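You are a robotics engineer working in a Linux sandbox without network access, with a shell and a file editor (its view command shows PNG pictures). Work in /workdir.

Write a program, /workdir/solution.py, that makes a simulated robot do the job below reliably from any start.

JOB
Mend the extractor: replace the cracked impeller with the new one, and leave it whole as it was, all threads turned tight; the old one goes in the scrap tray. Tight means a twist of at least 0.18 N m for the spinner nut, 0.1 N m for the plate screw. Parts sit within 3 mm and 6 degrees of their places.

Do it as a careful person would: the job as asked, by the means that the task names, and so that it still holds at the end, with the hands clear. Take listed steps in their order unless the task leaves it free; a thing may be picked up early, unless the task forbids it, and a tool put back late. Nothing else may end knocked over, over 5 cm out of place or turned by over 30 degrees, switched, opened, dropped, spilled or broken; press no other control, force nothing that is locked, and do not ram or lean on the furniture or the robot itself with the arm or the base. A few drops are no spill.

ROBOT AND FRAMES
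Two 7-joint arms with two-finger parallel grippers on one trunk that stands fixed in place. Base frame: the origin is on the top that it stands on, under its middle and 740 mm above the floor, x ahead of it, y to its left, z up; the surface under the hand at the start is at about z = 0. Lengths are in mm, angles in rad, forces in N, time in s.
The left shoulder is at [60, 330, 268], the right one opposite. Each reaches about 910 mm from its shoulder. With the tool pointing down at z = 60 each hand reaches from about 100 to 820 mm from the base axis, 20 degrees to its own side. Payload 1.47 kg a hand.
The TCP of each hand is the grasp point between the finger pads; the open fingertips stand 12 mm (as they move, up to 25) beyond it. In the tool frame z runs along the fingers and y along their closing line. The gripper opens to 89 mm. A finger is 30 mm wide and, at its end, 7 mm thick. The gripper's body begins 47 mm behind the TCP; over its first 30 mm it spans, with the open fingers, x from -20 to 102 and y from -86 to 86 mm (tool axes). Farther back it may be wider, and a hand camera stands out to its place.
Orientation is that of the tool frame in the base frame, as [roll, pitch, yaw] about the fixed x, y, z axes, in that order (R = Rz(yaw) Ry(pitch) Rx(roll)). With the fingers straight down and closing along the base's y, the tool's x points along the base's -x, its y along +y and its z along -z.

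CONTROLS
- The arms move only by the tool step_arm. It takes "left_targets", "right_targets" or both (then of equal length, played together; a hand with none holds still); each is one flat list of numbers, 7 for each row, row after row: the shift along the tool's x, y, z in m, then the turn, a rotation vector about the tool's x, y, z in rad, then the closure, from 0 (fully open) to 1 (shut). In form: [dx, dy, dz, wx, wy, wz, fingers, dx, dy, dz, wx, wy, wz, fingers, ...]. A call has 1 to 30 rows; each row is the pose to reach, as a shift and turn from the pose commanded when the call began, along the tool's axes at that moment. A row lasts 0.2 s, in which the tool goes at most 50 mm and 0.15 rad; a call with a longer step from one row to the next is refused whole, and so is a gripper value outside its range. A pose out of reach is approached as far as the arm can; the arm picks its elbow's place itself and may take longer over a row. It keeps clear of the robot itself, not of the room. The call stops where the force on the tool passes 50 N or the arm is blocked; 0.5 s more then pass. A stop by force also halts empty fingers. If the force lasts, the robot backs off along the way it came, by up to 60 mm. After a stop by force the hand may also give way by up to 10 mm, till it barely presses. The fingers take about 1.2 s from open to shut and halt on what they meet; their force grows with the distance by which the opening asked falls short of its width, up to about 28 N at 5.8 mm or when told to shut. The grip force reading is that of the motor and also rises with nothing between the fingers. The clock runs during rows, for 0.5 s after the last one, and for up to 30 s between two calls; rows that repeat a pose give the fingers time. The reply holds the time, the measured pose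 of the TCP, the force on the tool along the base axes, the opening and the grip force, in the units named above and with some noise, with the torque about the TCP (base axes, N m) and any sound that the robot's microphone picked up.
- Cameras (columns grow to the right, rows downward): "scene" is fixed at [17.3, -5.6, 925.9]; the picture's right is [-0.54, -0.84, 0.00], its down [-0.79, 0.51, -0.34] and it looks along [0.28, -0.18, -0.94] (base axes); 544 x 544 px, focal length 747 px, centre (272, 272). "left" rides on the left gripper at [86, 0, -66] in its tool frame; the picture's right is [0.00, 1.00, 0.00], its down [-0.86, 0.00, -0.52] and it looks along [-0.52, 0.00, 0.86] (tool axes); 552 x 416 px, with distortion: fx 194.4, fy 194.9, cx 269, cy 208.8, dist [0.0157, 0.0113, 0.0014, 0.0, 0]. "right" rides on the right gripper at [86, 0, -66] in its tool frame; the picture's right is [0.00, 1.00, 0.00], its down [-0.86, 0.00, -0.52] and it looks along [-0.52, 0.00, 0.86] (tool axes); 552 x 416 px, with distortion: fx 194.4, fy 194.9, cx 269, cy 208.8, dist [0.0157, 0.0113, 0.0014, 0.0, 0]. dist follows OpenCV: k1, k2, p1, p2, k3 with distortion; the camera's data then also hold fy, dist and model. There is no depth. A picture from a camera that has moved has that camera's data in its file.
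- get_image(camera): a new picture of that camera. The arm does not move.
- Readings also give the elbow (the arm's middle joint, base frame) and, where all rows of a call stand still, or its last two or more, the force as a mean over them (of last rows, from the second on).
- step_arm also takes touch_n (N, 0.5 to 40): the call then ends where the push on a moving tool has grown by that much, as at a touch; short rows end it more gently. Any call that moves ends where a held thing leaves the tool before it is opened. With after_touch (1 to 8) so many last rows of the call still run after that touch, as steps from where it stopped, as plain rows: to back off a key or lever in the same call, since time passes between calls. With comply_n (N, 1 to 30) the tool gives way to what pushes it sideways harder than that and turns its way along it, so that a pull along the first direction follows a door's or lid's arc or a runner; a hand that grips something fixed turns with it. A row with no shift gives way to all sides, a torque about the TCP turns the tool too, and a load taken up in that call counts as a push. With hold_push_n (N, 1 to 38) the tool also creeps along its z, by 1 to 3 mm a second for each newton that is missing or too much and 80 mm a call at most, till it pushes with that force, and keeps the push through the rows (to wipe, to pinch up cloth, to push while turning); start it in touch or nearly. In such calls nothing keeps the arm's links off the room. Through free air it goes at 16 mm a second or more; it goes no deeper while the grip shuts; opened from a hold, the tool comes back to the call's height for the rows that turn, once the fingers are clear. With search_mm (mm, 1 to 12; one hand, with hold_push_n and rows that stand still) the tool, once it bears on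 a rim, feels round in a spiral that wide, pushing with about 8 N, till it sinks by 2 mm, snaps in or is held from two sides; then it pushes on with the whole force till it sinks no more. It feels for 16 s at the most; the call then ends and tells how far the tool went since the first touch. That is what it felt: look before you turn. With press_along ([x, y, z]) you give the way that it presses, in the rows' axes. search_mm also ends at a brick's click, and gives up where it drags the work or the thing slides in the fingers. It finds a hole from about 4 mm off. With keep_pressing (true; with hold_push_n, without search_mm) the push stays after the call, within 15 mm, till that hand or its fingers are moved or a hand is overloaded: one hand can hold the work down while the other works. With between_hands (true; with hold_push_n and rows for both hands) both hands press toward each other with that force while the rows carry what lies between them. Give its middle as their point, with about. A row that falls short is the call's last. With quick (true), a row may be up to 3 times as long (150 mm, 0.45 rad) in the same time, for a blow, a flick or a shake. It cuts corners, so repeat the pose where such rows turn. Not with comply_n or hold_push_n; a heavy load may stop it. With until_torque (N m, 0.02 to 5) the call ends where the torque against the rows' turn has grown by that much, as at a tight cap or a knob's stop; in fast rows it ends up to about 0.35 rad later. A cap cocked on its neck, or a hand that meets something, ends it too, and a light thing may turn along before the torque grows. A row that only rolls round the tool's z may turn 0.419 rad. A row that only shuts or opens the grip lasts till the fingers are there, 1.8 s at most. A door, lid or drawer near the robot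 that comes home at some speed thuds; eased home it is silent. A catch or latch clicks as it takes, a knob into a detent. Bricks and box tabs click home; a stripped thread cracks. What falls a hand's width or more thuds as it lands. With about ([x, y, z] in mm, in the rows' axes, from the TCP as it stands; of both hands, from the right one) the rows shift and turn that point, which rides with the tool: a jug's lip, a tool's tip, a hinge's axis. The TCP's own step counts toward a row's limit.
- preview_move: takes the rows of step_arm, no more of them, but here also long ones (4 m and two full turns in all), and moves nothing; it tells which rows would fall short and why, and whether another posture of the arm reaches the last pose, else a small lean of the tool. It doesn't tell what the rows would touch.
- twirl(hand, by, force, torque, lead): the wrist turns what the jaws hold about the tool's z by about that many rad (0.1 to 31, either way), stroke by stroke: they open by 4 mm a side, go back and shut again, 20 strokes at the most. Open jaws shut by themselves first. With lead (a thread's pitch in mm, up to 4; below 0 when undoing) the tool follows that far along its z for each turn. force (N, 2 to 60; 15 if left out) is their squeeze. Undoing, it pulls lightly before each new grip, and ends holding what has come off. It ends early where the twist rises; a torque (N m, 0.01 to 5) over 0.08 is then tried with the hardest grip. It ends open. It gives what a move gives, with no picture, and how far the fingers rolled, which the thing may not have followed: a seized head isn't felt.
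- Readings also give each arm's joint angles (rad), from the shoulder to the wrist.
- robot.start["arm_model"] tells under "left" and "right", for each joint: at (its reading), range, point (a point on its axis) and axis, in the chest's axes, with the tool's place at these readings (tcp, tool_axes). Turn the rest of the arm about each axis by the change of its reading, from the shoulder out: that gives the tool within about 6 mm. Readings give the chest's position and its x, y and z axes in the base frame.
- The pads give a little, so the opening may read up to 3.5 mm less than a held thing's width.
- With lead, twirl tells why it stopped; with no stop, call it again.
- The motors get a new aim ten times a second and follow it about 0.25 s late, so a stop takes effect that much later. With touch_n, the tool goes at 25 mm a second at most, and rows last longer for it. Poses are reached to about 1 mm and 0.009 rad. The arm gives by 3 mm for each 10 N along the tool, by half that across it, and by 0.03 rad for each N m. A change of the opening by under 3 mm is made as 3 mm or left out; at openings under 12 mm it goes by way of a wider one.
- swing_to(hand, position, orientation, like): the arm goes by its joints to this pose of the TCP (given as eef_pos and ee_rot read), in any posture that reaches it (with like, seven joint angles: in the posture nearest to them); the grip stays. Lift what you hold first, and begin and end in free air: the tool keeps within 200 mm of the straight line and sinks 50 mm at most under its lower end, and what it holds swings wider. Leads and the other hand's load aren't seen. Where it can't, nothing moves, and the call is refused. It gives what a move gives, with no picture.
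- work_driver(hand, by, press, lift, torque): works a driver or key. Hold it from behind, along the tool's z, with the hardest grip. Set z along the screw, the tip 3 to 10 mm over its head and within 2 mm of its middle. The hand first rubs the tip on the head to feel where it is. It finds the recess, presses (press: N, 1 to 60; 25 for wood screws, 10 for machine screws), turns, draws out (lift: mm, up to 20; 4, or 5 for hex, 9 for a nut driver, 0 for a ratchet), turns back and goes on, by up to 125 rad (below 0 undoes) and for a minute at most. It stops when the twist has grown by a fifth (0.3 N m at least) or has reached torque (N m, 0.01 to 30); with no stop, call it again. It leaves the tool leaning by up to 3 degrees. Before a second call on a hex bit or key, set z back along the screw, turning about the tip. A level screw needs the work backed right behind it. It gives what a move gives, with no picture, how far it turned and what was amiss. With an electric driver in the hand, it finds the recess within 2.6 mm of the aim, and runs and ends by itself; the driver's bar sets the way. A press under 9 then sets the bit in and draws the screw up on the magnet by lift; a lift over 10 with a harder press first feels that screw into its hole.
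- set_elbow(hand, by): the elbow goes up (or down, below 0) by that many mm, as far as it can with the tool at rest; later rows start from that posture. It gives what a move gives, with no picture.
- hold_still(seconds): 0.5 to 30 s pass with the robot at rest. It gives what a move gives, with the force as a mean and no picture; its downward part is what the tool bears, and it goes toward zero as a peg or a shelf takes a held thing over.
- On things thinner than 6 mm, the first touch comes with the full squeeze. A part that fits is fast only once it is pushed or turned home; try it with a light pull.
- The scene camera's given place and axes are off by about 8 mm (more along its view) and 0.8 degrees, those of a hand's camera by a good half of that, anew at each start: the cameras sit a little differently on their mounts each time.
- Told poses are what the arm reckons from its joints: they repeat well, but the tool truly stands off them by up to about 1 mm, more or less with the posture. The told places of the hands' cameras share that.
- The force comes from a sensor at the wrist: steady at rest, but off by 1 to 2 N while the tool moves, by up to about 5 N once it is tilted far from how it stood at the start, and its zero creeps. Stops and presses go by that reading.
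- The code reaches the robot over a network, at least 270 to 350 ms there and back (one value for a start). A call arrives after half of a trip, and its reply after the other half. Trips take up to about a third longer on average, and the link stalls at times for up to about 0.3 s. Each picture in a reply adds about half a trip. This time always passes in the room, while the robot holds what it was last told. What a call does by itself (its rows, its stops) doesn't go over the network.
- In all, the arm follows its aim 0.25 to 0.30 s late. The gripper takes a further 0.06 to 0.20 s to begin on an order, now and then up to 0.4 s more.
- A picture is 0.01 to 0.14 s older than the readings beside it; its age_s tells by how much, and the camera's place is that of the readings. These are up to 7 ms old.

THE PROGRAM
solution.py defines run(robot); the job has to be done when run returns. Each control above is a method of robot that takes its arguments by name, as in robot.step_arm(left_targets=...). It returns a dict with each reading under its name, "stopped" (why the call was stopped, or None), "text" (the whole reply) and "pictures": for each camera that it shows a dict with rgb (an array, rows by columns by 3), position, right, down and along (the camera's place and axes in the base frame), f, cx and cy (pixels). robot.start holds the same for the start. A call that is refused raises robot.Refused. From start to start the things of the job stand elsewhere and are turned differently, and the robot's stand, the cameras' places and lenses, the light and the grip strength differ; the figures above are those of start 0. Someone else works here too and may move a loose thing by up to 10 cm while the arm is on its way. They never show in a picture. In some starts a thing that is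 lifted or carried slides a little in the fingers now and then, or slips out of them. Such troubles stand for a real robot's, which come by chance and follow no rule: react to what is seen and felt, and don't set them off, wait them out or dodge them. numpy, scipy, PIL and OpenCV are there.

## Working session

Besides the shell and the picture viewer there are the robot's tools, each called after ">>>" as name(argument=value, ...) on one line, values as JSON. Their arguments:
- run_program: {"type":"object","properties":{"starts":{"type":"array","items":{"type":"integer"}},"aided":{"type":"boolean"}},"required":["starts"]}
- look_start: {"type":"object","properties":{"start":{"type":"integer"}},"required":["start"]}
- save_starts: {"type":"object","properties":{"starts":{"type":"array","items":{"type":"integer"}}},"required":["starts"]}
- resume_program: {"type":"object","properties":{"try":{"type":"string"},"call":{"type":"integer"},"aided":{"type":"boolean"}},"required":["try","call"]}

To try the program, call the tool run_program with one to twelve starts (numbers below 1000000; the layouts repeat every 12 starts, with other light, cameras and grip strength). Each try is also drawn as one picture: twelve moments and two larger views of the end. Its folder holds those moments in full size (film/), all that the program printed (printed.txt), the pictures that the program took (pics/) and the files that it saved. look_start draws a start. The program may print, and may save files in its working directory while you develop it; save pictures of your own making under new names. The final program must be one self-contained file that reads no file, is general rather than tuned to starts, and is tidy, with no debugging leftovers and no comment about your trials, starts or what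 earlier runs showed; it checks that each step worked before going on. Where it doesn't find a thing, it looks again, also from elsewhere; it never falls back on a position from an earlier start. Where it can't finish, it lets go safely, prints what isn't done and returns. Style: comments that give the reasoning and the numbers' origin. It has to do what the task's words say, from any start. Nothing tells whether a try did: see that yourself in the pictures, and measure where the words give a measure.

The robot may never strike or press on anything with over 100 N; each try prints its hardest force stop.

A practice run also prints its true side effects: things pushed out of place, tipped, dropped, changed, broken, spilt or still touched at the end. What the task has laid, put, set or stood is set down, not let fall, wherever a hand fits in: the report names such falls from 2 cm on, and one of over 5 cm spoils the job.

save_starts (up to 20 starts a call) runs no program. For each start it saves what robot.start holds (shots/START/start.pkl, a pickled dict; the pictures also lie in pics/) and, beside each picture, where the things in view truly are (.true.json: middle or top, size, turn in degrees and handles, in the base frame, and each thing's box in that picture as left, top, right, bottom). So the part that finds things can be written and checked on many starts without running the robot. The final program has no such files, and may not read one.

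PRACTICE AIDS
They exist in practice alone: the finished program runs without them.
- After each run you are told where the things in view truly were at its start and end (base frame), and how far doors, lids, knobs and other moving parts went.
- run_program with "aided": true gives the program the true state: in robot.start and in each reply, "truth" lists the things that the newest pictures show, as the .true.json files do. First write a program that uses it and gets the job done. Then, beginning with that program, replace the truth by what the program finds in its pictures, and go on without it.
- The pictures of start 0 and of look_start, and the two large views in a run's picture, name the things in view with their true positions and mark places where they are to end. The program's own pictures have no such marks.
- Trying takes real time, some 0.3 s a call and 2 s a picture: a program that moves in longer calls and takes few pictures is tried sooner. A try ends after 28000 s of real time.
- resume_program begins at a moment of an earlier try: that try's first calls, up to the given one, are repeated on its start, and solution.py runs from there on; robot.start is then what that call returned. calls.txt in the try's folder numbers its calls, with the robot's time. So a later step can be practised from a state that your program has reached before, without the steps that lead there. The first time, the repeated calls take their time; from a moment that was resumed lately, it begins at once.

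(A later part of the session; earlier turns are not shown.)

```bash
cd /workdir; cat src/f_hands.py
```

```text
# ---------------------------------------------------------------------------------- handling

HOVER = 66.0  # over a grip: the fingertips then clear even the driver's cap
CARRY = 78.0  # a load's underside on its way: over the housing's rim and every loose part
AGREE = 0.5   # share of a part's edge points that must agree for it to count as seen
HANDY = 330.0  # from its own base, where a hand has the most room to turn


def best_first(ways):
    """Sorts (merit, ...) tuples and drops the merits."""
    return [way[1:] for way in sorted(ways, key=lambda way: -way[0])]


class Hands:
    """Finding, fetching, carrying and placing the parts, with whichever arm has the room."""

    def __init__(self, robot):
        left, right = self.arms = Arm(robot, "left"), Arm(robot, "right")
        left.other, right.other = right, left
        parts = make_parts()
        self.housing, self.grille, self.plate, self.nut, self.old, self.new, self.tray, self.stand, self.driver = parts
        self.room = Room(self.arms, parts)
        self.closed = self.nut_on = True

    # ------------------------------------------------------------------------------ moving

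    def travel(self, arm, goal, opening=None, then=(), alone=True):
        """Takes the hand to goal, if there is a clear way and the poses after it are in reach too."""
        if alone:
            self.retire(arm.other)
        other = arm.other.aim, arm.other.width
        for way in islice(self.room.routes(arm, arm.aim, goal, max(arm.width, opening or 0), other), 8):
            if arm.reaches([*way[1:], *then]):
                arm.opening = arm.opening if opening is None else opening
                # Each corner is held for a row, for the arm follows late and would cut it.
                legs = [[*line(a, b, 25 if arm.load else 40, 0.14), b] for a, b in zip(way, way[1:]) if np.any(a != b)]
                arm.play(sum(legs, []) + [goal])
                return True
        return False

    def retire(self, arm):
        if np.linalg.norm(arm.aim[:3] - arm.rest[:3]) > 10 and not self.travel(arm, arm.rest, alone=False):
            raise Trouble(f"the {arm.name} hand has no way back to its rest")

    # ------------------------------------------------------------------------------ looking

    def look(self, arm):
        """A picture without what the load hides."""
        view = arm.look()
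        if arm.load:
            outline = arm.load.outline
            view.hide(place(arm.load_pose(), np.vstack([outline, outline + [0, 0, arm.load.height]])))
        return view

    def outlooks(self, arm, near):
        """Pictures from where the hand is, then from higher up and from other sides."""
        yield self.look(arm)
        for turn in (0.7, -0.7, 2.0, -2.0):
            goal = pose(near, 300, arm.azimuth(near) + turn)
            if self.room.clearance(arm, goal, OPEN)[0] > 10 and self.travel(arm, goal):
                yield self.look(arm)

    def locate(self, arm, part):
        """Measures where the part, or what it sits in, now is; someone may have moved it by 100 mm."""
        if part.pose is None:
            return self.locate(arm, part.host)
        shape = self.grille if part is self.housing and self.closed else part
        last, views = at_height(part.pose, part.pose[2] + (shape.home if shape is not part else 0)), []
        for view in self.outlooks(arm, last):
            views.append(view)
            guess, _ = search(views, shape, last[2], last, 130 * len(views) ** 0.5)
            guess[3] = last[3] + (wrap(guess[3] - last[3], shape.period) if shape.period else 0)
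            found, share = max((fit(views, shape, start) for start in (last, guess)), key=lambda result: result[1])
            if share > AGREE:
                part.pose = at_height(found, part.pose[2])
                return None
        raise Trouble(f"the {part.name} is not to be seen")

    def find_fallen(self, arm, part):
        """Looks for a part that slipped out: it may be back in its place, on the table or on the fan."""
        near, views = part.pose, []
        part.pose = None
        home = part.at
        if part is self.driver:  # the next grip shows whether it slid back down its bore
            if np.hypot(*(near - home)[:2]) > 5:
                raise Trouble("the driver has fallen over")
            return
        part.pose = pose(near, 0, near[3])
        for view in self.outlooks(arm, near):
            views.append(view)
            guesses = [search(views, part, z, near, 130 * len(views) ** 0.5)[0] for z in (0, home[2], RIM)]
            found, share = max((fit(views, part, guess, FALLEN) for guess in guesses), key=lambda result: result[1])
            if share > AGREE:
                found[3] = near[3] + (wrap(found[3] - near[3], part.period) if part.period else 0)
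                part.pose = pose(found, 0, found[3]) if found[2] < 6 else found
                unfastened = part is self.grille and not self.closed or part is self.nut and not self.nut_on
                if np.linalg.norm((found - home)[:3]) < 5 and not unfastened:
                    part.pose = None
                return
        raise Trouble(f"the {part.name} fell and is not to be seen")

    def check_load(self, arm):
        """Measures how the load lies in the fingers, where it may have slid."""
        part, view = arm.load, arm.look()
        grip = pose((0, 0), part.grip_height, -arm.held[3])

        def merit(result):  # of two fits that are about as good, the one that moved less
            moved = compose(result[0], grip) - compose(compose(view.tool, arm.held), grip)
            return result[1] - 0.02 * min(np.linalg.norm(moved[:3]), 6) - np.hypot(*moved[4:])

        # A slide down the fingers looks much like one toward the camera, so it is the last thing tried.
        for slides in ([(0, 0), (-6, 0), (6, 0)], [(x, z) for x in (0, -6, 6) for z in (0, 6, -6, -12, -18)]):
            guesses = [compose(view.tool, arm.held + [x, 0, z, 0, 0, 0]) for x, z in slides]
            found, share = max((fit([view], part, guess, play, 10, about=grip) for guess in guesses
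                                for play in (part.play * [1, 1, 1, 1, 0, 0], part.play)), key=merit)
            if share > AGREE:
                break
        if abs(arm.width - part.grip_width) > 4 or share < 0.4:
            raise Trouble(f"the {part.name} is not in the hand as it should be")
        arm.held = compose(inverse(view.tool), found)

    # ------------------------------------------------------------------------------ gripping

    def grips(self, arm, part, at, lean=0.0):
        """Tool poses that grip the part at that pose, the room that each has, and how handy each is."""
        height = at[2] + part.grip_height + 12 * abs(lean)  # a leaning fingertip dips with its corner
        yaws = arm.unwound(at, at[3] + part.grip_turn + np.arange(0, 6.28, part.period or np.pi / 8))
        tools = np.array([pose(at, height, yaw, lean * heading(yaw)) for yaw in yaws])
        room = np.min([self.room.clearance(arm, tools + [0, 0, up, 0, 0, 0], part.opening, [at, part.at])
                       for up in (0, 90)], 0)
        strain = 4 * np.abs(yaws - arm.azimuth(at)) + np.abs(arm.radius(at) - HANDY) / 40
        return tools, room, np.minimum(room, 30) - strain

    def choices(self, part, end=None, leans=(0.0, 0.12, 0.22)):
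        """Ways (arm, tool pose) to grip the part that will also do at the pose end(arm), the best first.

        Near its own base an arm has room only if the hand leans away from it.
        """
        for lean in leans:
            found = []
            for arm in self.arms:
                tools, room, merit = self.grips(arm, part, part.at, lean)
                if end:  # a round part may be turned at will on its way
                    _, end_room, end_merit = self.grips(arm, part, end(arm), lean)
                    room = np.minimum(room, end_room if part.period else end_room.max())
                    merit = merit + (end_merit if part.period else end_merit.max())
                at_work = np.linalg.norm(arm.aim[:3] - arm.rest[:3]) > 10
                found += [(m + 5 * at_work, arm, tool) for m, r, tool in zip(merit, room, tools) if r > 5]
            yield from best_first(found)[:8]

    def fetch(self, part, choices):
        """Grips the part in the first of choices() that can be reached; returns the arm."""
        for _ in range(4):
            before = part.at
            for arm, tool in islice(choices(), 24):
                if self.travel(arm, at_height(tool, tool[2] + HOVER), part.opening, [tool]):
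                    break
            else:
                raise Trouble(f"no hand can reach the {part.name}")
            grip = compose(inverse(before), tool)
            self.locate(arm, part)
            tool = compose(part.at, grip)
            tool[3] = arm.aim[3] + wrap(tool[3] - arm.aim[3])
            hover = at_height(tool, tool[2] + HOVER)
            if np.linalg.norm(hover[:3] - arm.aim[:3]) > 12 or abs(hover[3] - arm.aim[3]) > 0.15:
                continue  # it isn't where it was: choose and look again
            arm.align(hover)
            if not arm.rise(-HOVER, 5, touch_n=5):
                arm.grip(0)
                if abs(arm.width - part.grip_width) < 3:
                    at = part.at
                    if part is self.driver or not part.period:  # these count their yaw from the hand's
                        at[3] = tool[3]
                    arm.load, arm.held = part, compose(inverse(tool), at)
                    arm.held[3] = wrap(arm.held[3])
                    return arm
                arm.grip(part.opening)
            arm.move(hover, 10)
        raise Trouble(f"the fingers don't get hold of the {part.name}")

    def lift(self, arm, to=CARRY):
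        """Lifts the load, the first 24 mm gently and only while nothing holds it back."""
        if arm.rise(24, 2.5, touch_n=7):
            raise Stuck(f"the {arm.load.name} doesn't come free")
        arm.load.pose = None
        arm.rise(max(to - arm.load_pose()[2], 1), 12)

    # ------------------------------------------------------------------------------ placing

    def stance(self, arm, at):
        """The load's pose for being put at that pose, with the yaw that suits the arm."""
        at = np.array(at, float)
        if arm.load.period:
            at[3] = arm.unwound(at, at[3] - arm.held[3]) + arm.held[3]
        else:
            tools, _, merit = self.grips(arm, arm.load, at, -arm.held[4])
            at[3] = tools[merit.argmax(), 3]
        return at

    def bring(self, arm, at, height=CARRY):
        """Carries the load to that height over the pose."""
        return self.travel(arm, arm.carrying(at_height(at, height)), then=[arm.carrying(at)])

    def over(self, arm, at, height):
        """Whether the load hangs at that height over the pose, which a new look may have moved."""
        return np.linalg.norm(arm.load_pose()[:3] - [at[0], at[1], height]) < 12

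    def lower(self, arm, at, force=3.0):
        """Lowers the load till it bears on something; returns how far it then is over that pose."""
        arm.rise(at[2] - 4 - arm.load_pose()[2], 4, touch_n=force)
        return arm.load_pose()[2] - at[2]

    def wiggle(self, arm, radius, twist=0.0, force=3.0):
        """Presses lightly and goes once round a small circle, so that the load finds its way in."""
        angles = np.linspace(0, 2 * np.pi, 17)
        steps = np.zeros((17, 6))
        steps[:, :2], steps[:, 3] = heading(angles).T, twist * np.sin(3 * angles)
        circle = arm.carrying(compose(arm.aim, arm.held) + radius * steps)
        arm.play(polyline([arm.aim, *circle, arm.aim], turn=0.14), hold_push_n=force)

    def seat(self, arm, at, above, slack=2.5):
        """Lowers the load into a close fit from that height; where it hangs on the rim, it is wiggled in."""
        arm.align(arm.carrying(at_height(at, above)))
        twist = 0.014 if arm.load in (self.plate, self.grille) else 0  # 1 mm at their edges
        for radius in (1.0, 1.5, 2.2, 3.0):
            if self.lower(arm, at) < slack:
                return
            self.wiggle(arm, radius, twist)
        if self.lower(arm, at) > slack:
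            raise Trouble(f"the {arm.load.name} doesn't go into its place")

    def release(self, arm, loose_at=None):
        """Lets go; a part that isn't in its place keeps its pose, at the height loose_at."""
        part, at = arm.load, arm.load_pose()
        part.pose = None if loose_at is None else pose(at, loose_at, at[3])
        arm.load = None
        arm.grip(part.opening)
        arm.rise(HOVER, 15)

    def can_park(self, arm, part):
        """Whether the arm has some choice of spots for the part."""
        return len(list(islice(self.room.free_spots(arm, part, arm.rest, -part.grip_turn), 6))) == 6

    def park(self, arm, near=None):
        """Sets the load down on a free spot of the table."""
        part = arm.load
        for at in islice(self.room.free_spots(arm, part, arm.aim if near is None else near, arm.held[3]), 0, 60, 4):
            if self.room.table_room(at[None]) and self.bring(arm, at):
                self.check_load(arm)
                arm.move(arm.carrying(at_height(at, 50)), 15)
                if self.lower(arm, at) < 6:
                    return self.release(arm, 0)
                arm.move(arm.carrying(at_height(at, CARRY)), 15)
                self.room.table &= np.linalg.norm(MAP - at[:3], axis=-1) > part.half[0]  # something lies there
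        raise Trouble(f"there is no free spot for the {part.name}")
```

```bash
cd /workdir; cat src/e_arm.py; cat dev/wrap.py; cat dev/ed.py
```

```text
# ---------------------------------------------------------------------------------- the arms

class Arm:
    """One arm: turns absolute poses into the relative rows of step_arm and keeps the readings.

    aim is the pose last commanded; load is the part in the fingers and held its pose in the hand.
    """

    def __init__(self, robot, name):
        self.robot, self.name, self.reply = robot, name, robot.start
        model = robot.start["arm_model"][name]
        self.shoulder = np.add(robot.start["chest position"], model["point"][0])
        self.side = np.sign(self.shoulder[1])
        self.rest = pose((300, 330 * self.side), 390, -0.45 * self.side)
        # Which way round the wrist is wound shows only in the last joint's reading.
        wound = self.azimuth(self.read("eef_pos")) - model["axis"][0][2] * self.read("joint angles")[6]
        self.aim = pose((0, 0), 0, wound)
        self.aim = self.pose
        self.opening = OPEN
        self.mount, self.idle = np.zeros(6), 0.0
        self.load = self.held = self.other = None

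    def read(self, key):
        return np.array(self.reply[f"{self.name}_{key}"], float)

    @property
    def pose(self):
        axes = Rotation.from_euler("xyz", self.read("ee_rot")).as_matrix() @ FLIP
        return pose_of(self.read("eef_pos"), axes, self.aim[3])

    @property
    def width(self):
        return float(self.read("grip_width"))

    @property
    def push(self):
        """The force with which the tool bears down; below 0 it pulls."""
        return float(self.read("ft_force")[2])

    def azimuth(self, point):
        return np.arctan2(point[1] - self.shoulder[1], point[0] - self.shoulder[0])

    def radius(self, point):
        return np.hypot(point[0] - self.shoulder[0], point[1] - self.shoulder[1])

    def unwound(self, point, yaw):
        """Of the yaws a full turn apart, the one that twists the wrist least at that point."""
        return self.azimuth(point) + wrap(yaw - self.azimuth(point))

    def carrying(self, poses):
        """The tool poses that put the load at these poses."""
        grip = inverse(self.held)
        return np.reshape([compose(p, grip) for p in np.atleast_2d(poses)], np.shape(poses))

    def load_pose(self):
        return compose(self.pose, self.held)

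    @property
    def load_yaw(self):
        return compose(self.aim, self.held)[3]

    def rows(self, poses):
        start = frame(self.aim) @ FLIP
        shifts = (poses[:, :3] - self.aim[:3]) @ start / 1000
        turns = Rotation.from_matrix(start.T @ frame(poses) @ FLIP).as_rotvec()
        # A rotation vector flips at half a turn; the rows must run on through it.
        flipped = turns[:, 2] * (poses[:, 3] - self.aim[3]) > 1
        turns[flipped] *= 1 - 2 * np.pi / np.linalg.norm(turns[flipped], axis=1, keepdims=True)
        return {self.name + "_targets": np.c_[shifts, turns, np.full(len(poses), 1 - self.opening / OPEN)].ravel().tolist()}

    def reaches(self, way):
        """Whether the arm can go from its aim along these corners."""
        for count in (30, 12):
            poses = polyline([self.aim, *way], 40, 0.5)
            poses = poses[np.unique(np.linspace(0, len(poses) - 1, count).round().astype(int))]
            try:
                return "would fall short" not in self.robot.preview_move(**self.rows(poses))["text"]
            except self.robot.Refused:
                pass
        return False

    def play(self, poses, **options):
        """Goes through the poses; tells whether a touch or twist that was asked for ended it."""
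        poses = np.array(poses, ndmin=2)
        for batch in np.array_split(poses, np.ceil(len(poses) / 30)):
            path = [self.aim, *batch]
            if "hold_push_n" in options:
                options["press_along"] = (-frame(self.aim)[2] @ FLIP).tolist()
            self.reply = self.robot.step_arm(**self.rows(batch), **options)
            stopped, self.aim = self.reply["stopped"], batch[-1].copy()
            if stopped or "out of reach" in self.reply["text"]:
                # After a touch the commanded pose lies on the path; after other stops it is the measured one.
                path = polyline(path, 0.5)
                off = path - self.pose
                self.aim = path[np.argmin(np.linalg.norm(off[:, :3], axis=1) + 20 * np.abs(wrap(off[:, 3])))]
                if not stopped or "row's line" not in stopped:
                    self.aim = self.pose
                if not stopped or "asked" not in stopped:
                    raise Trouble(f"{self.name} hand: {stopped or 'a pose was out of reach'}")
                return True
            if "hold_push_n" in options:  # the push stays, and the arm gives by 0.3 mm for each N
                poses[:, 2] += self.pose[2] - 0.3 * self.push - self.aim[2]
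                self.aim = batch[-1].copy()
            elif np.linalg.norm(self.read("ft_force")) < 2:
                self.aim += 0.25 * (self.pose - self.aim)  # wears off what earlier stops left unknown
        return False

    def move(self, goal, step=30.0, **options):
        return self.play(line(self.aim, goal, step), **options)

    def rise(self, by, step=20.0, **options):
        return self.move(at_height(self.aim, self.aim[2] + by), step, **options)

    def wait(self, rows=3, **options):
        self.play([self.aim] * rows, **options)

    def align(self, goal):
        """Comes down to a pose in free air, and once more where the joints' play left the load off it."""
        point, aim = (0, 0, 0) if self.load is None else self.held[:3], goal
        for _ in range(3):
            self.play([*line(self.aim, at_height(aim, aim[2] + 3), 15), aim, aim])
            miss = place(goal, point) - place(self.pose, point)
            if np.hypot(*miss[:2]) < 0.5:
                break
            aim = self.aim + 0.8 * np.r_[miss, goal[3] - self.pose[3], 0, 0]

    def grip(self, opening):
        if opening != self.opening:
            self.opening = opening
            self.play(self.aim)

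    def roll(self, yaw, step, climb=0.0, rest=1, **options):
        """Turns the load to this yaw about the vertical through it, step rad a row at most, and rests for some rows.

        Nothing else changes on the way, or until_torque would take a side load for a twist.
        """
        start = compose(self.aim, self.held)
        axis = pose(start, start[2], 0)
        tool = compose(inverse(axis), self.aim)
        rows = [compose(turn, tool) for turn in line(axis, pose(axis, axis[2] + climb, yaw - start[3]), turn=step)]
        try:
            return self.play(rows + rows[-1:] * rest, **options)
        except self.robot.Refused:  # only a tool that rolls about its own z may take steps over 0.15 rad
            if step <= 0.14:
                raise
            return self.roll(yaw, 0.14, climb, rest, **options)

    def look(self):
        return View(self.robot.get_image(camera=self.name)["pictures"][self.name], self.pose, self.width, self.mount)

    @property
    def twist(self):
        """The torque on the tool about the vertical since the last tare."""
        return self.read("moment")[2] - self.idle

    def tare(self):
        self.idle += self.twist


# ======================= development wrapper (not part of the final program) =======================
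import pickle, time, traceback, sys
np.set_printoptions(precision=2, suppress=True, linewidth=220)
_print = print; LOG = open("log.txt", "w")
def print(*a, **k):
    _print(*a, file=LOG, flush=True)
    if str(a[0]).startswith(("While", "== FAIL", "== CRASH", "== DONE", "Not done")): _print(*a)
SHOTS = []; TRUTH = {}; STATE = {}
TN = {"screw": "plate screw", "housing": "fan housing", "grille": "fan grille", "plate": "inlet plate", "nut": "spinner nut", "old impeller": "cracked impeller",
      "new impeller": "new impeller", "tray": "scrap tray", "stand": "screwdriver stand", "driver": "cross screwdriver"}
def fp(p): return "(%.1f %.1f %.1f y%.1f l%.1f,%.1f)" % (*p[:3], *np.degrees(p[3:6]))
_play, _look, _fit, _search, _reaches = Arm.play, Arm.look, fit, search, Arm.reaches
CALLS = [0]
class Counting:
    def __init__(s, r): s.r = r; s.start = r.start; s.Refused = r.Refused
    def __getattr__(s, n):
        f = getattr(s.r, n)
        def g(**k):
            out = f(**k); CALLS[0] += 1; STATE["last"] = out
            return out
        return g
def play(self, poses, **o):
    who = [f.name for f in traceback.extract_stack(limit=5)[:-1] if f.name not in ("move", "rise", "wait", "<lambda>", "roll")][-1]
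    try:
        return _play(self, poses, **o)
    except self.robot.Refused as e: print("    refused", str(e)[:150]); raise
    finally:
        r = self.reply; heard = " ".join(x for x in r["text"].split("\n") if x.startswith("heard"))
        print("  #%d t%.0f %s %s n%d %s %s F%s Mz%.2f w%.1f J%d/%d/%d %s %s" % (CALLS[0], r["clock"], self.name[0], who, len(np.atleast_2d(poses)),
              ",".join("%s%g" % (k[0], v) for k, v in o.items() if k != "press_along"), fp(self.pose), np.round(self.read("ft_force"), 1), self.read("moment")[2], self.width, *np.degrees(self.read("joint angles")[1:4]),
              (r["stopped"] or "")[11:75], heard), flush=True)
def look(self):
    v = _look(self); r = STATE["last"]; P = dict(r["pictures"][self.name])
    P.update(cam=self.name, pose=v.tool, w=self.width, truth=r.get("truth"), mount=self.mount.copy(), call=CALLS[0], step=STATE.get("step"),
             load=self.load and self.load.name, held=None if self.load is None else self.held.copy(), who=[f.name for f in traceback.extract_stack(limit=7)[:-1]])
    SHOTS.append(P); TRUTH.clear()
    for t in r.get("truth") or []:
        if "centre" in t: TRUTH.setdefault(t["name"], []).append(t)
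    if "plate screw" in TRUTH and STATE.get("step", 0) > 1: print("      screws", [(t["centre"], t["foot_top_z"], t["tilt"]) for t in TRUTH["plate screw"]])
    return v
def fit(views, part, guess, *a, **k):
    t0 = time.process_time(); p, s = _fit(views, part, guess, *a, **k); e = ""
    for t in sorted(TRUTH.get(TN.get(part.name), []), key=lambda t: np.linalg.norm(p[:2] - t["centre"][:2]))[:1]:
        c = np.array(t["centre"][:2], float); y = np.radians(t["yaw"])
        if part.name == "housing": c -= 17 * heading(y + QUARTER)
        mid = place(p, (0, 0, part.height / 2))
        e = "err %s dyaw %.1f true z %s tilt %s" % (mid[:2] - c, np.degrees(wrap(p[3] - y, QUARTER)) if part.period else 0, t["foot_top_z"], t["tilt"])
    print("    fit[%d] %s x%d %s share %.2f moved %.1f %s" % (len(SHOTS) - 1, part.name, len(views), fp(p), s, np.linalg.norm((p - guess)[:3]), e), flush=True)
    return p, s
def search(views, part, *a):
    p, s = _search(views, part, *a); print("    search %s %s %.2f" % (part.name, fp(p), s)); return p, s
def reaches(self, way):
    ok = _reaches(self, way)
    if not ok: print("    unreachable", self.name, len(way), fp(way[-1]), STATE["last"]["text"][:150].replace("\n", " | "))
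    return ok
Arm.play, Arm.look, Arm.reaches = play, look, reaches
def snapshot(job):
    return dict(seat=job.nut.seat.copy(), parts={p.name: p.pose for p in job.room.parts}, arms={a.name: dict(mount=a.mount.copy(), aim=a.aim.copy(), opening=a.opening, load=a.load and a.load.name, held=a.held) for a in job.arms},
                room=(job.room.easel, job.room.table, job.room.walls), job={k: (v.copy() if isinstance(v, (list, np.ndarray)) else v) for k, v in vars(job).items() if k in KEEP})
KEEP = ("tight", "turns", "closed", "levels", "nut_on", "slid", "driver_turn")
def run(robot):
    robot = Counting(robot); job = Job(robot); snaps = {}; first = 0
    if RESUME:
        first = RESUME[1]; S = pickle.loads(RESUME[0])
        for p in job.room.parts: p.pose = S["parts"][p.name]
        for a in job.arms:
            d = S["arms"][a.name]; a.mount[:] = d["mount"]; a.aim = d["aim"]; a.opening = d["opening"]; a.held = d["held"]
            a.load = next((p for p in job.room.parts if p.name == d["load"]), None)
        job.room.easel, job.room.table, job.room.walls = S["room"]; vars(job).update(S["job"]); job.nut.seat = S["seat"]
    try:
        for k, (name, step) in enumerate(job.steps()):
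            if k < first: continue
            if k >= STOP: break
            STATE["step"] = k; snaps[k] = (CALLS[0], pickle.dumps(snapshot(job)))
            print("== STEP %d %s at call %d cpu %.0f" % (k, name, CALLS[0], time.process_time()), flush=True)
            if not job.attempt(name, step):
                print("== FAILED", name); break
            if k == 0: print("   easel", job.room.easel, "sides", job.room.walls, "fan", fp(job.housing.pose), "mounts", [a.mount * [1, 1, 1, 57.3, 57.3, 57.3] for a in job.arms])
        else: print("== DONE")
    except Exception: print("== CRASH"); print(traceback.format_exc()); _print(traceback.format_exc()[-500:])
    snaps["end"] = (CALLS[0], pickle.dumps(snapshot(job)))
    pickle.dump(SHOTS, open("shots.pkl", "wb")); pickle.dump(snaps, open("snaps.pkl", "wb"))
def sub(fn, old, new):
    import glob; fn=glob.glob('/workdir/src/'+fn+'*.py')[0] if len(fn)==1 else fn
    s=open(fn).read(); assert s.count(old)==1,(fn,old[:60],s.count(old)); open(fn,'w').write(s.replace(old,new))
def between(fn, a, b, new):
    import glob; fn=glob.glob('/workdir/src/'+fn+'*.py')[0] if len(fn)==1 else fn
    s=open(fn).read(); assert s.count(a)==1,(fn,a,s.count(a)); i=s.index(a); j=s.index(b,i); open(fn,'w').write(s[:i]+new+s[j:])
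```

```bash
cd /workdir; sed -n 236,300p src/g_job.py; cat src/c_parts.py; cat src/a_geo.py
```

```text
            else:
                arm.wait(8, hold_push_n=force)
            if "snap" in arm.reply["text"]:
                break
        else:
            arm.move(arm.pose, 2)
            raise Trouble("the grille doesn't snap in")
        arm.move(arm.pose, 2)
        self.closed = True
        self.release(arm)

    def bring_square(self, part):
        """Brings the plate or grille over the housing, which is measured first: they will hide it."""
        def choices():
            return self.choices(part, lambda _: at_height(self.housing.pose, part.home))

        for arm, tool in islice(choices(), 4):
            over = compose(at_height(self.housing.pose, part.home), compose(inverse(part.at), tool))
            if self.travel(arm, pose(over, 140, arm.unwound(over, over[3])), OPEN):
                self.locate(arm, self.housing)
                break
        arm = self.fetch(part, choices)
        self.lift(arm)
        at = self.stance(arm, at_height(self.housing.pose, part.home))
        if not self.bring(arm, at):
            raise Trouble(f"there is no way to the housing with the {part.name}")
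        self.check_load(arm)
        return arm, at

    # ------------------------------------------------------------------------------ threads

    def begin_strokes(self, arm, axis, heights, undo):
        """Carries the load over the axis, to the start of the widest stroke there is room for."""
        for swing in self.swings(arm, arm.held, axis, heights):
            start, end = swing if undo else swing[::-1]
            stroke = arm.carrying(line(pose(axis, heights[0], start), pose(axis, heights[0], end), turn=QUARTER))
            if self.travel(arm, arm.carrying(pose(axis, CARRY, start)), then=stroke):
                return start, end
        raise Trouble(f"there is no room to turn the {arm.load.name}")

    def tighten(self, arm, end, step, press, torque):
        """Turns the load clockwise toward the yaw end; tells whether the twist reached that torque twice in a row.

        Only a twist that is felt on the move counts: at rest the fan creeps round and takes it off.
        """
        def bites(yaw, step):
            return arm.roll(yaw, step, hold_push_n=press, until_torque=max(torque - arm.twist, torque / 2))

        while arm.load_yaw > end + 0.03:
            if bites(max(end, arm.load_yaw - 2.4), step):  # as far as fits into one call
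                arm.wait(2, hold_push_n=press)
                if bites(arm.load_yaw - 0.4, 0.05):
                    return True
        return False

    def take_driver(self):
        arm = self.fetch(self.driver, self.driver_choices)
        self.driver_turn = arm.aim[3] - self.stand.pose[3]
        self.lift(arm, POST_TOP + 15)
        return arm

    def gauge_driver(self, arm, mark, at, beside):
        """Stands the driver's tip beside a mark, and measures both in one picture; returns the mark's pose.

        The touch gives the tip's height, which the camera can hardly tell from its place.
# Measures of the extractor and its driver, taken from close pictures and by touch.
PLATE_TOP, SHAFT_TOP, RIM, SPOUT_TOP, POST_TOP, TRAY_FLOOR = 56.0, 54.0, 62.0, 52.0, 85.0, 4.0
SPOUT = (22.0, 97.0, 35.0, 17.0, SPOUT_TOP)  # on the housing's +y side
SCREWS = ((61.2, 0.0), (-61.2, 0.0))
SCREW_IN, SCREW_OUT = 57.0, 63.0  # height of the driver's tip in a screw that is tight or free
SCREW_RECESS, SCREW_PITCH = 3.0, 1.0
SCREW_TURNS = 6.55  # the thread's six turns, and half a turn to be sure
NUT_PITCH, NUT_TURNS = 1.25, 6.4
BORE = (-33.0, 27.5)  # the driver's place in its stand


def make_parts():
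    louvres = [Edge(square(half, 15.8), "white", 6.0) for half in (63.05, 51.7, 40.3, 29.1)]
    # The driver's edges are those of its red cap and collar, on the flat (+x) that faces the camera.
    handle = [Edge(mirrored([(15.6, y, 189.4) for y in (5.5, 7, 8.5)], (1, 0, 0)), "red"),
              Edge(mirrored([(10.3, y, 125.2) for y in (1, 3, 5)], (-1, 0, 0)), "red"),
              Edge(mirrored([(9.0, y, 103.0) for y in (1, 2.5, 4)], (1, 0, 0)), "red"),
              Edge(mirrored([(x, 14.8, 197.0) for x in (2, 5, 8)], (0, 1, 0)), "red"),
              Edge(mirrored([(3.0, 11.9, z) for z in (108, 112)], (0, 1, 0)), "red")]
    rings = [[Edge(ring(39.75, 34), channel, 8.5, foot=ring(39.75, 32.7))] for channel in ("white", "green")]
    parts = housing, grille, plate, nut, old, new, _, stand, driver = [
        Part("housing", 80, RIM, QUARTER, [Edge(square(78, 59.7, 20), "white", 4.0)], extra=[SPOUT]),
        Part("grille", 80, 32, QUARTER, louvres + [Edge(square(21, 31, 6), "white")], (43, 0, 42, 62), 57.7),
        Part("plate", 75.5, 15, QUARTER, [Edge(square(75.5, 4, 20), "blue", foot=square(75.5, 0, 20))],
             (20.5, QUARTER / 2, 82, OPEN), 52.0),
        Part("nut", 14, 20, 0, [Edge(ring(11.8, 15.5), "red", foot=ring(13.3, 0))], (30, 0, 27.6, 44), 42.0),
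        Part("old impeller", 44, 34, 0, rings[0], (38, 0, 23.3, 38), 12.0),
        Part("new impeller", 44, 34, 0, rings[1], (38, 0, 23.3, 38), 12.0),
        Part("tray", (75, 65), 30, np.pi, [Edge(square((75, 65), 30), "red", foot=square((72, 62), 0))]),
        Part("stand", (55, 47.5), 32, np.pi, [Edge(square((55, 47.5), 12), "wood", foot=square((55, 47.5), 0))],
             extra=[(*BORE, 18, 18, POST_TOP)]),
        Part("driver", 17, 205, QUARTER, handle, (172, 0, 31.7, 55), 12.0),
    ]
    for part in (grille, plate, nut, old, new):
        part.host = housing
    driver.host, driver.seat[:2] = stand, BORE
    old.play = new.play = np.array([4, 1, 2, 0, 0.03, 0.003])
    nut.play = np.array([4, 1, 0.5, 0, 0, 0])  # too small for a picture to tell its lean
    return parts


# Marks that are measured from close up: the end of the driver's shaft, a screw's head, the stand's bore.
TIP = [Edge(mirrored([(0.3, y, 0) for y in (0.2, 0.5, 0.8, 1.1)], (1, 0, 0)), "dark"),
       Edge(mirrored([(0, 2.7, z) for z in (6, 7.5, 9, 10.5)], (0, 1, 0)), "dark")]
SCREW_HEAD = Part("screw", 4.7, 3, 0, [Edge(ring(4.7, 2, count=16), "steel")])
BORE_MOUTH = Part("bore", 3.1, 0, 0, [Edge(ring(3.1, 0, count=16), "dark")])


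"""Mends the extractor fan: grille, plate screws, plate, spinner nut and cracked impeller come
off, the new impeller goes on, and everything goes back in the reverse order.

Lengths are in mm, angles in rad, forces in N, torques in N m.
A tool pose is [x, y, z, yaw, lean x, lean y]: the fingers point down, the hand's camera stands
toward the azimuth yaw, and the wrist is then tipped toward (lean x, lean y) by that vector's
length. A thing's pose is [x, y, z, yaw] of the middle of its underside.
"""
from itertools import islice

import cv2
import numpy as np
from scipy import ndimage
from scipy.optimize import least_squares
from scipy.spatial import cKDTree
from scipy.spatial.distance import cdist
from scipy.spatial.transform import Rotation

QUARTER = np.pi / 2
OPEN = 89.0
FLIP = np.diag([1.0, -1.0, -1.0])  # from a pose's axes (z up) to the tool's (z along the fingers)


class Trouble(Exception):
    """A step did not work."""


class Stuck(Trouble):
    """A part that should be free is held fast."""


# ---------------------------------------------------------------------------------- geometry

def wrap(angle, period=2 * np.pi):
    return (angle + period / 2) % period - period / 2


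def heading(angle):
    return np.array([np.cos(angle), np.sin(angle)])


def pose(xy, z, yaw, lean=(0.0, 0.0)):
    return np.array([xy[0], xy[1], z, yaw, lean[0], lean[1]], float)


def at_height(p, z):
    p = np.array(p, float)
    p[..., 2] = z
    return p


def tipping(lean):
    """Rotations that tip the vertical toward each lean vector."""
    flat = np.reshape(lean, (-1, 2))
    turns = Rotation.from_rotvec(np.c_[-flat[:, 1], flat[:, 0], np.zeros(len(flat))])
    return turns.as_matrix().reshape(np.shape(lean)[:-1] + (3, 3))


def frame(p):
    """The axes of one pose or many, as columns, with z up."""
    c, s = np.cos(p[..., 3]), np.sin(p[..., 3])
    o = np.zeros_like(c)
    return tipping(p[..., 4:6]) @ np.stack([c, -s, o, s, c, o, o, o, o + 1], -1).reshape(c.shape + (3, 3))


def pose_of(position, axes, near_yaw):
    """The pose with these axes; of the yaws a full turn apart, the one nearest near_yaw."""
    lean = axes[:2, 2] / np.sinc(np.arccos(np.clip(axes[2, 2], -1, 1)) / np.pi)
    x = tipping(lean).T @ axes[:, 0]
    return pose(position, position[2], near_yaw + wrap(np.arctan2(x[1], x[0]) - near_yaw), lean)


def place(p, points):
    """Points given in the axes of pose p, in the base frame."""
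    return p[:3] + np.asarray(points, float) @ frame(p).T


def compose(a, b):
    """Pose b, given in the axes of pose a, in the base frame."""
    return pose_of(place(a, b[:3]), frame(a) @ frame(b), a[3] + b[3])


def inverse(p):
    return pose_of(-p[:3] @ frame(p), frame(p).T, -p[3])


def line(a, b, step=30.0, turn=0.13):
    """Poses from a (left out) to b, at most step mm and turn rad apart."""
    d = b - a
    n = max(1, np.linalg.norm(d[:3]) / step, np.linalg.norm(d[3:]) / turn)
    n = int(np.ceil(n - 1e-9))
    return a + d * np.arange(1, n + 1)[:, None] / n


def polyline(points, step=30.0, turn=0.13):
    return np.vstack([line(a, b, step, turn) for a, b in zip(points[:-1], points[1:])])
```

```bash
cd /workdir; cat dev/x_jam.py; cat dev/dry.py; cat dev/lg.sh; cat dev/e35.py
```

```text
def xjam(job):
    robot = job.arms[0].robot
    fan0 = job.housing.pose.copy()
    arm = job.take_driver()
    def T(tag, k):
        r = robot.get_image(camera=arm.name); h = [t for t in r["truth"] if t["name"] == "fan housing"]
        sp = place(job.housing.pose, (*SCREWS[k], 0))
        sc = sorted([t for t in r["truth"] if t["name"] == "plate screw"], key=lambda t: np.linalg.norm(sp[:2] - t["centre"][:2]))[:1]
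        if h and sc: print("X %-16s k%d hand %.0f tip %.1f fan %s %.0f screw %s rel %.0f tilt %s" % (tag, k, np.degrees(arm.load_yaw), arm.load_pose()[2], h[0]["centre"][:2], h[0]["yaw"], sc[0]["centre"], (sc[0]["yaw"] - h[0]["yaw"]) % 360, sc[0]["tilt"]))
        else: print("X %-16s k%d hand %.0f tip %.1f unseen" % (tag, k, np.degrees(arm.load_yaw), arm.load_pose()[2]), h, sc)
    variant = int(abs(fan0[0]) + abs(fan0[1])) // 20
    for k in (0, 1):
        axis, start, end = job.aim_driver(arm, k, True); T("fresh", k)
        job.enter_recess(arm, axis, SCREW_IN); arm.roll(end, 0.4, hold_push_n=7, until_torque=0.5); job.tight[k] = False
        job.leave_recess(arm, axis, 58); T("one out", k); job.levels[k] = 57.7
        arm.move(arm.carrying(pose(axis, CARRY, arm.load_yaw)), 4)
        ok = any(job.turn_screw(arm, k, False) for _ in range(3)); T("tight %s" % ok, k)
        ok = any(job.turn_screw(arm, k, True) for _ in range(4)); T("free %s" % ok, k)
        axis, start, end = job.aim_driver(arm, k, True); lo, hi = start, end
        state = dict(inside=False)
        def room(cw, ccw):
            y = arm.load_yaw
            if state["inside"] and y - cw > lo - 0.1 and y + ccw < hi + 0.1: return
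            opts = [y + n * QUARTER for n in range(-4, 5)]
            best = max(opts, key=lambda o: min(o - cw - lo, hi - o - ccw))
            if state["inside"]: job.leave_recess(arm, axis, 63)
            arm.roll(best, 0.4); job.enter_recess(arm, axis, 63); state["inside"] = True
        def turn(by, press=7, torque=0.14, step=0.07):
            arm.wait(2, hold_push_n=press); y = arm.load_yaw
            return arm.roll(y + by, max(step, abs(by) / 28), hold_push_n=press, until_torque=torque), arm.load_yaw - y
        def provoke():
            for cw in (0.0, 0.2, 0.4, 0.8, 1.5):
                room(cw, 0.6)
                if cw: turn(-cw); T("cw %.1f" % cw, k)
                b, d = turn(cw + 0.6); T("ccw %s %.2f" % ("JAM" if b else "ok", d), k)
                if b: return True
            return False
        cures = [("light", 0, 1.5), ("cw0.5", 0.5, 7), ("cw1.0", 1.0, 7), ("cw2.0", 2.0, 7), ("cw3.2", 3.2, 7), ("heavy", 0, 18)]
        if k == 1: cures = [("cw3.2", 3.2, 7), ("cw2.0", 2.0, 7), ("cw1.4", 1.4, 3), ("cw0.7", 0.7, 2), ("light", 0, 1.0)]
        jammed = False
        for name, cw, press in cures:
            if not jammed and not provoke(): print("X no jam"); break
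            cw = min(cw, hi - lo - 0.7); room(cw, 0.7)
            if cw: b, d = turn(-cw); T("%s %s" % (name, "BITE" if b else ""), k)
            jammed, d = turn(cw + 0.7, press, 0.3 if name == "heavy" else 0.14); T("CURE %s %s %.2f" % (name, "JAM" if jammed else "FREED", d), k)
        job.leave_recess(arm, axis, 63); arm.move(arm.carrying(pose(axis, CARRY, arm.load_yaw)), 2)
    job.stow_driver(arm)
_steps = Job.steps
def steps(self):
    s = _steps(self); return s[:2] + [("xjam", lambda: xjam(self)), ("plate", lambda: self.put_aside(self.plate))]
Job.steps = steps
def attempt(self, name, step): return self.works(name, step) or (name != "xjam" and name != "plate" and self.works("free", self.free_hands) and self.works(name, step))
Job.attempt = attempt
# planning dry run: the robot is replaced by perfect instant motion
import sys; sys.path.insert(0,'/workdir/dev')
MAIN=__name__=='__main__'
import h; from h import *; src(*'abcdefg'); globals().update(vars(h))
LOG=[]
def play(self,poses,**o):
    poses=np.array(poses,ndmin=2); self.aim=poses[-1].copy(); self.reply={'text':'pop snap','stopped':None}; J.rows+=len(poses); J.calls+=1
    if o.get('touch_n')==4: self.aim[2]+=5.5
    return o.get('touch_n')==4
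Arm.play=play; Arm.pose=property(lambda s:s.aim.copy()); Arm.push=0.0
def width(s):
    if s.opening: return s.opening
    return s.load.grip_width if s.load else getattr(J,'want',0)
Arm.width=property(width); Arm.twist=lambda s,n=1:0.3; Arm.tare=lambda s:None
Arm.reaches=lambda s,way: bool(arm_balls(s,polyline([s.aim,*way]),30)[2].min()>-3)
class Dry(Job):
    def locate(s,arm,part): pass
    def check_load(s,arm): pass
    def gauge_driver(s,arm,mark,at,beside): return at
    def lower(s,arm,at,force=3): arm.aim[2]+=at[2]-arm.load_pose()[2]; return 0
    def fetch(s,part,ch):
        s.want=part.grip_width; arm=super().fetch(part,ch); l=np.hypot(*arm.aim[4:])
        LOG.append('%s:%s%s'%(part.name[:3],arm.name[0],'(%.2f)'%l if l>0.02 else '')); return arm
    def park(s,arm,near=None):
        p=arm.load; super().park(arm,near); LOG.append('@%d,%d'%tuple(p.pose[:2]))
    def turn_screw(s,arm,k,undo):
        a,b=s.begin_strokes(arm,place(s.housing.pose,(*SCREWS[k],0)),(SCREW_IN,CARRY),undo); LOG.append('q%d'%round(abs(a-b)/QUARTER))
        arm.roll(arm.load_pose(),b,0.4); s.turns[k]=7*undo; s.tight[k]=not undo; return True
    def nut_holds(s,arm): return s.nut.seat[2]<49.9 or s.step>7
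    def wind(s,arm,axis,end,*a): arm.roll(axis,end,0.4); return s.nut.seat[2]<42.5
    def slide_fan(s,way): LOG.append('slide%d,%d'%tuple(way[-1][:2])); super().slide_fan(way)
def dry(run,start,change=None):
    global J
    real=h.Job; h.Job=Dry; Arm.pose=P0; J=job=offjob(run,start,1); h.Job=real; Arm.pose=property(lambda s:s.aim.copy())
    job.rows=job.calls=0; LOG.clear(); t0=time.process_time()
    job.tight=[True,True]; job.turns=[0,0]; job.slid=np.zeros(6); job.nut_on=True
    if change and not change(job): return None
    ok=True
    for k,(name,step) in enumerate(job.steps()):
        if k==0: continue
        job.step=k+1
        try: step()
        except Trouble as e: LOG.append('FAIL %s: %s'%(name,e)); ok=False; break
        if k==6: job.new.seat[2]=12
    print(start,start%12,'ok' if ok else 'FAIL','cpu %.0f'%(time.process_time()-t0),' '.join(LOG),flush=True); return job
P0=property(lambda s: pose((300,0),300,0))
if MAIN:
    for s in map(int,sys.argv[2:]): dry(int(sys.argv[1]),s)
#!/bin/bash
# lg.sh run start from to [exclude]
awk -v a=$3 -v b=$4 '{ if (match($0,/^  #[0-9]+/)) c=substr($0,4,RLENGTH-3)+0; if (c>=a && c<=b) print }' /workdir/runs/0$1_start$2/log.txt | grep -vE "${5:-search}" | sed 's/: the force on the tool.*/ TOUCH/; s/: the torque grew.*/ TORQ/; s/ J-\?[0-9]*\/-\?[0-9]*\/-\?[0-9]*//; s/(right hand)//; s/(left hand)//; s/^ *//; s/  */ /g' | cut -c1-170
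import h,sys; from h import *
for s in map(int,sys.argv[2:]):
    S=shots(int(sys.argv[1]),s); last={}
    for k,P in enumerate(S):
        seen={}
        for t in P.get('truth') or []:
            if 'centre' not in t or t['name'] in('plate screw',): continue
            c=np.r_[t['centre'],t['yaw'],t['tilt']]
            if t['name'] in ('screwdriver stand','scrap tray','fan housing','new impeller') and (t['name'] not in last or np.abs(c-last[t['name']])[[0,1,2,4]].max()>3):
                if t['name'] in last: print(s,'shot',k,'call',P['call'],'step',P['step'],t['name'],last[t['name']],'->',c)
                last[t['name']]=c
```

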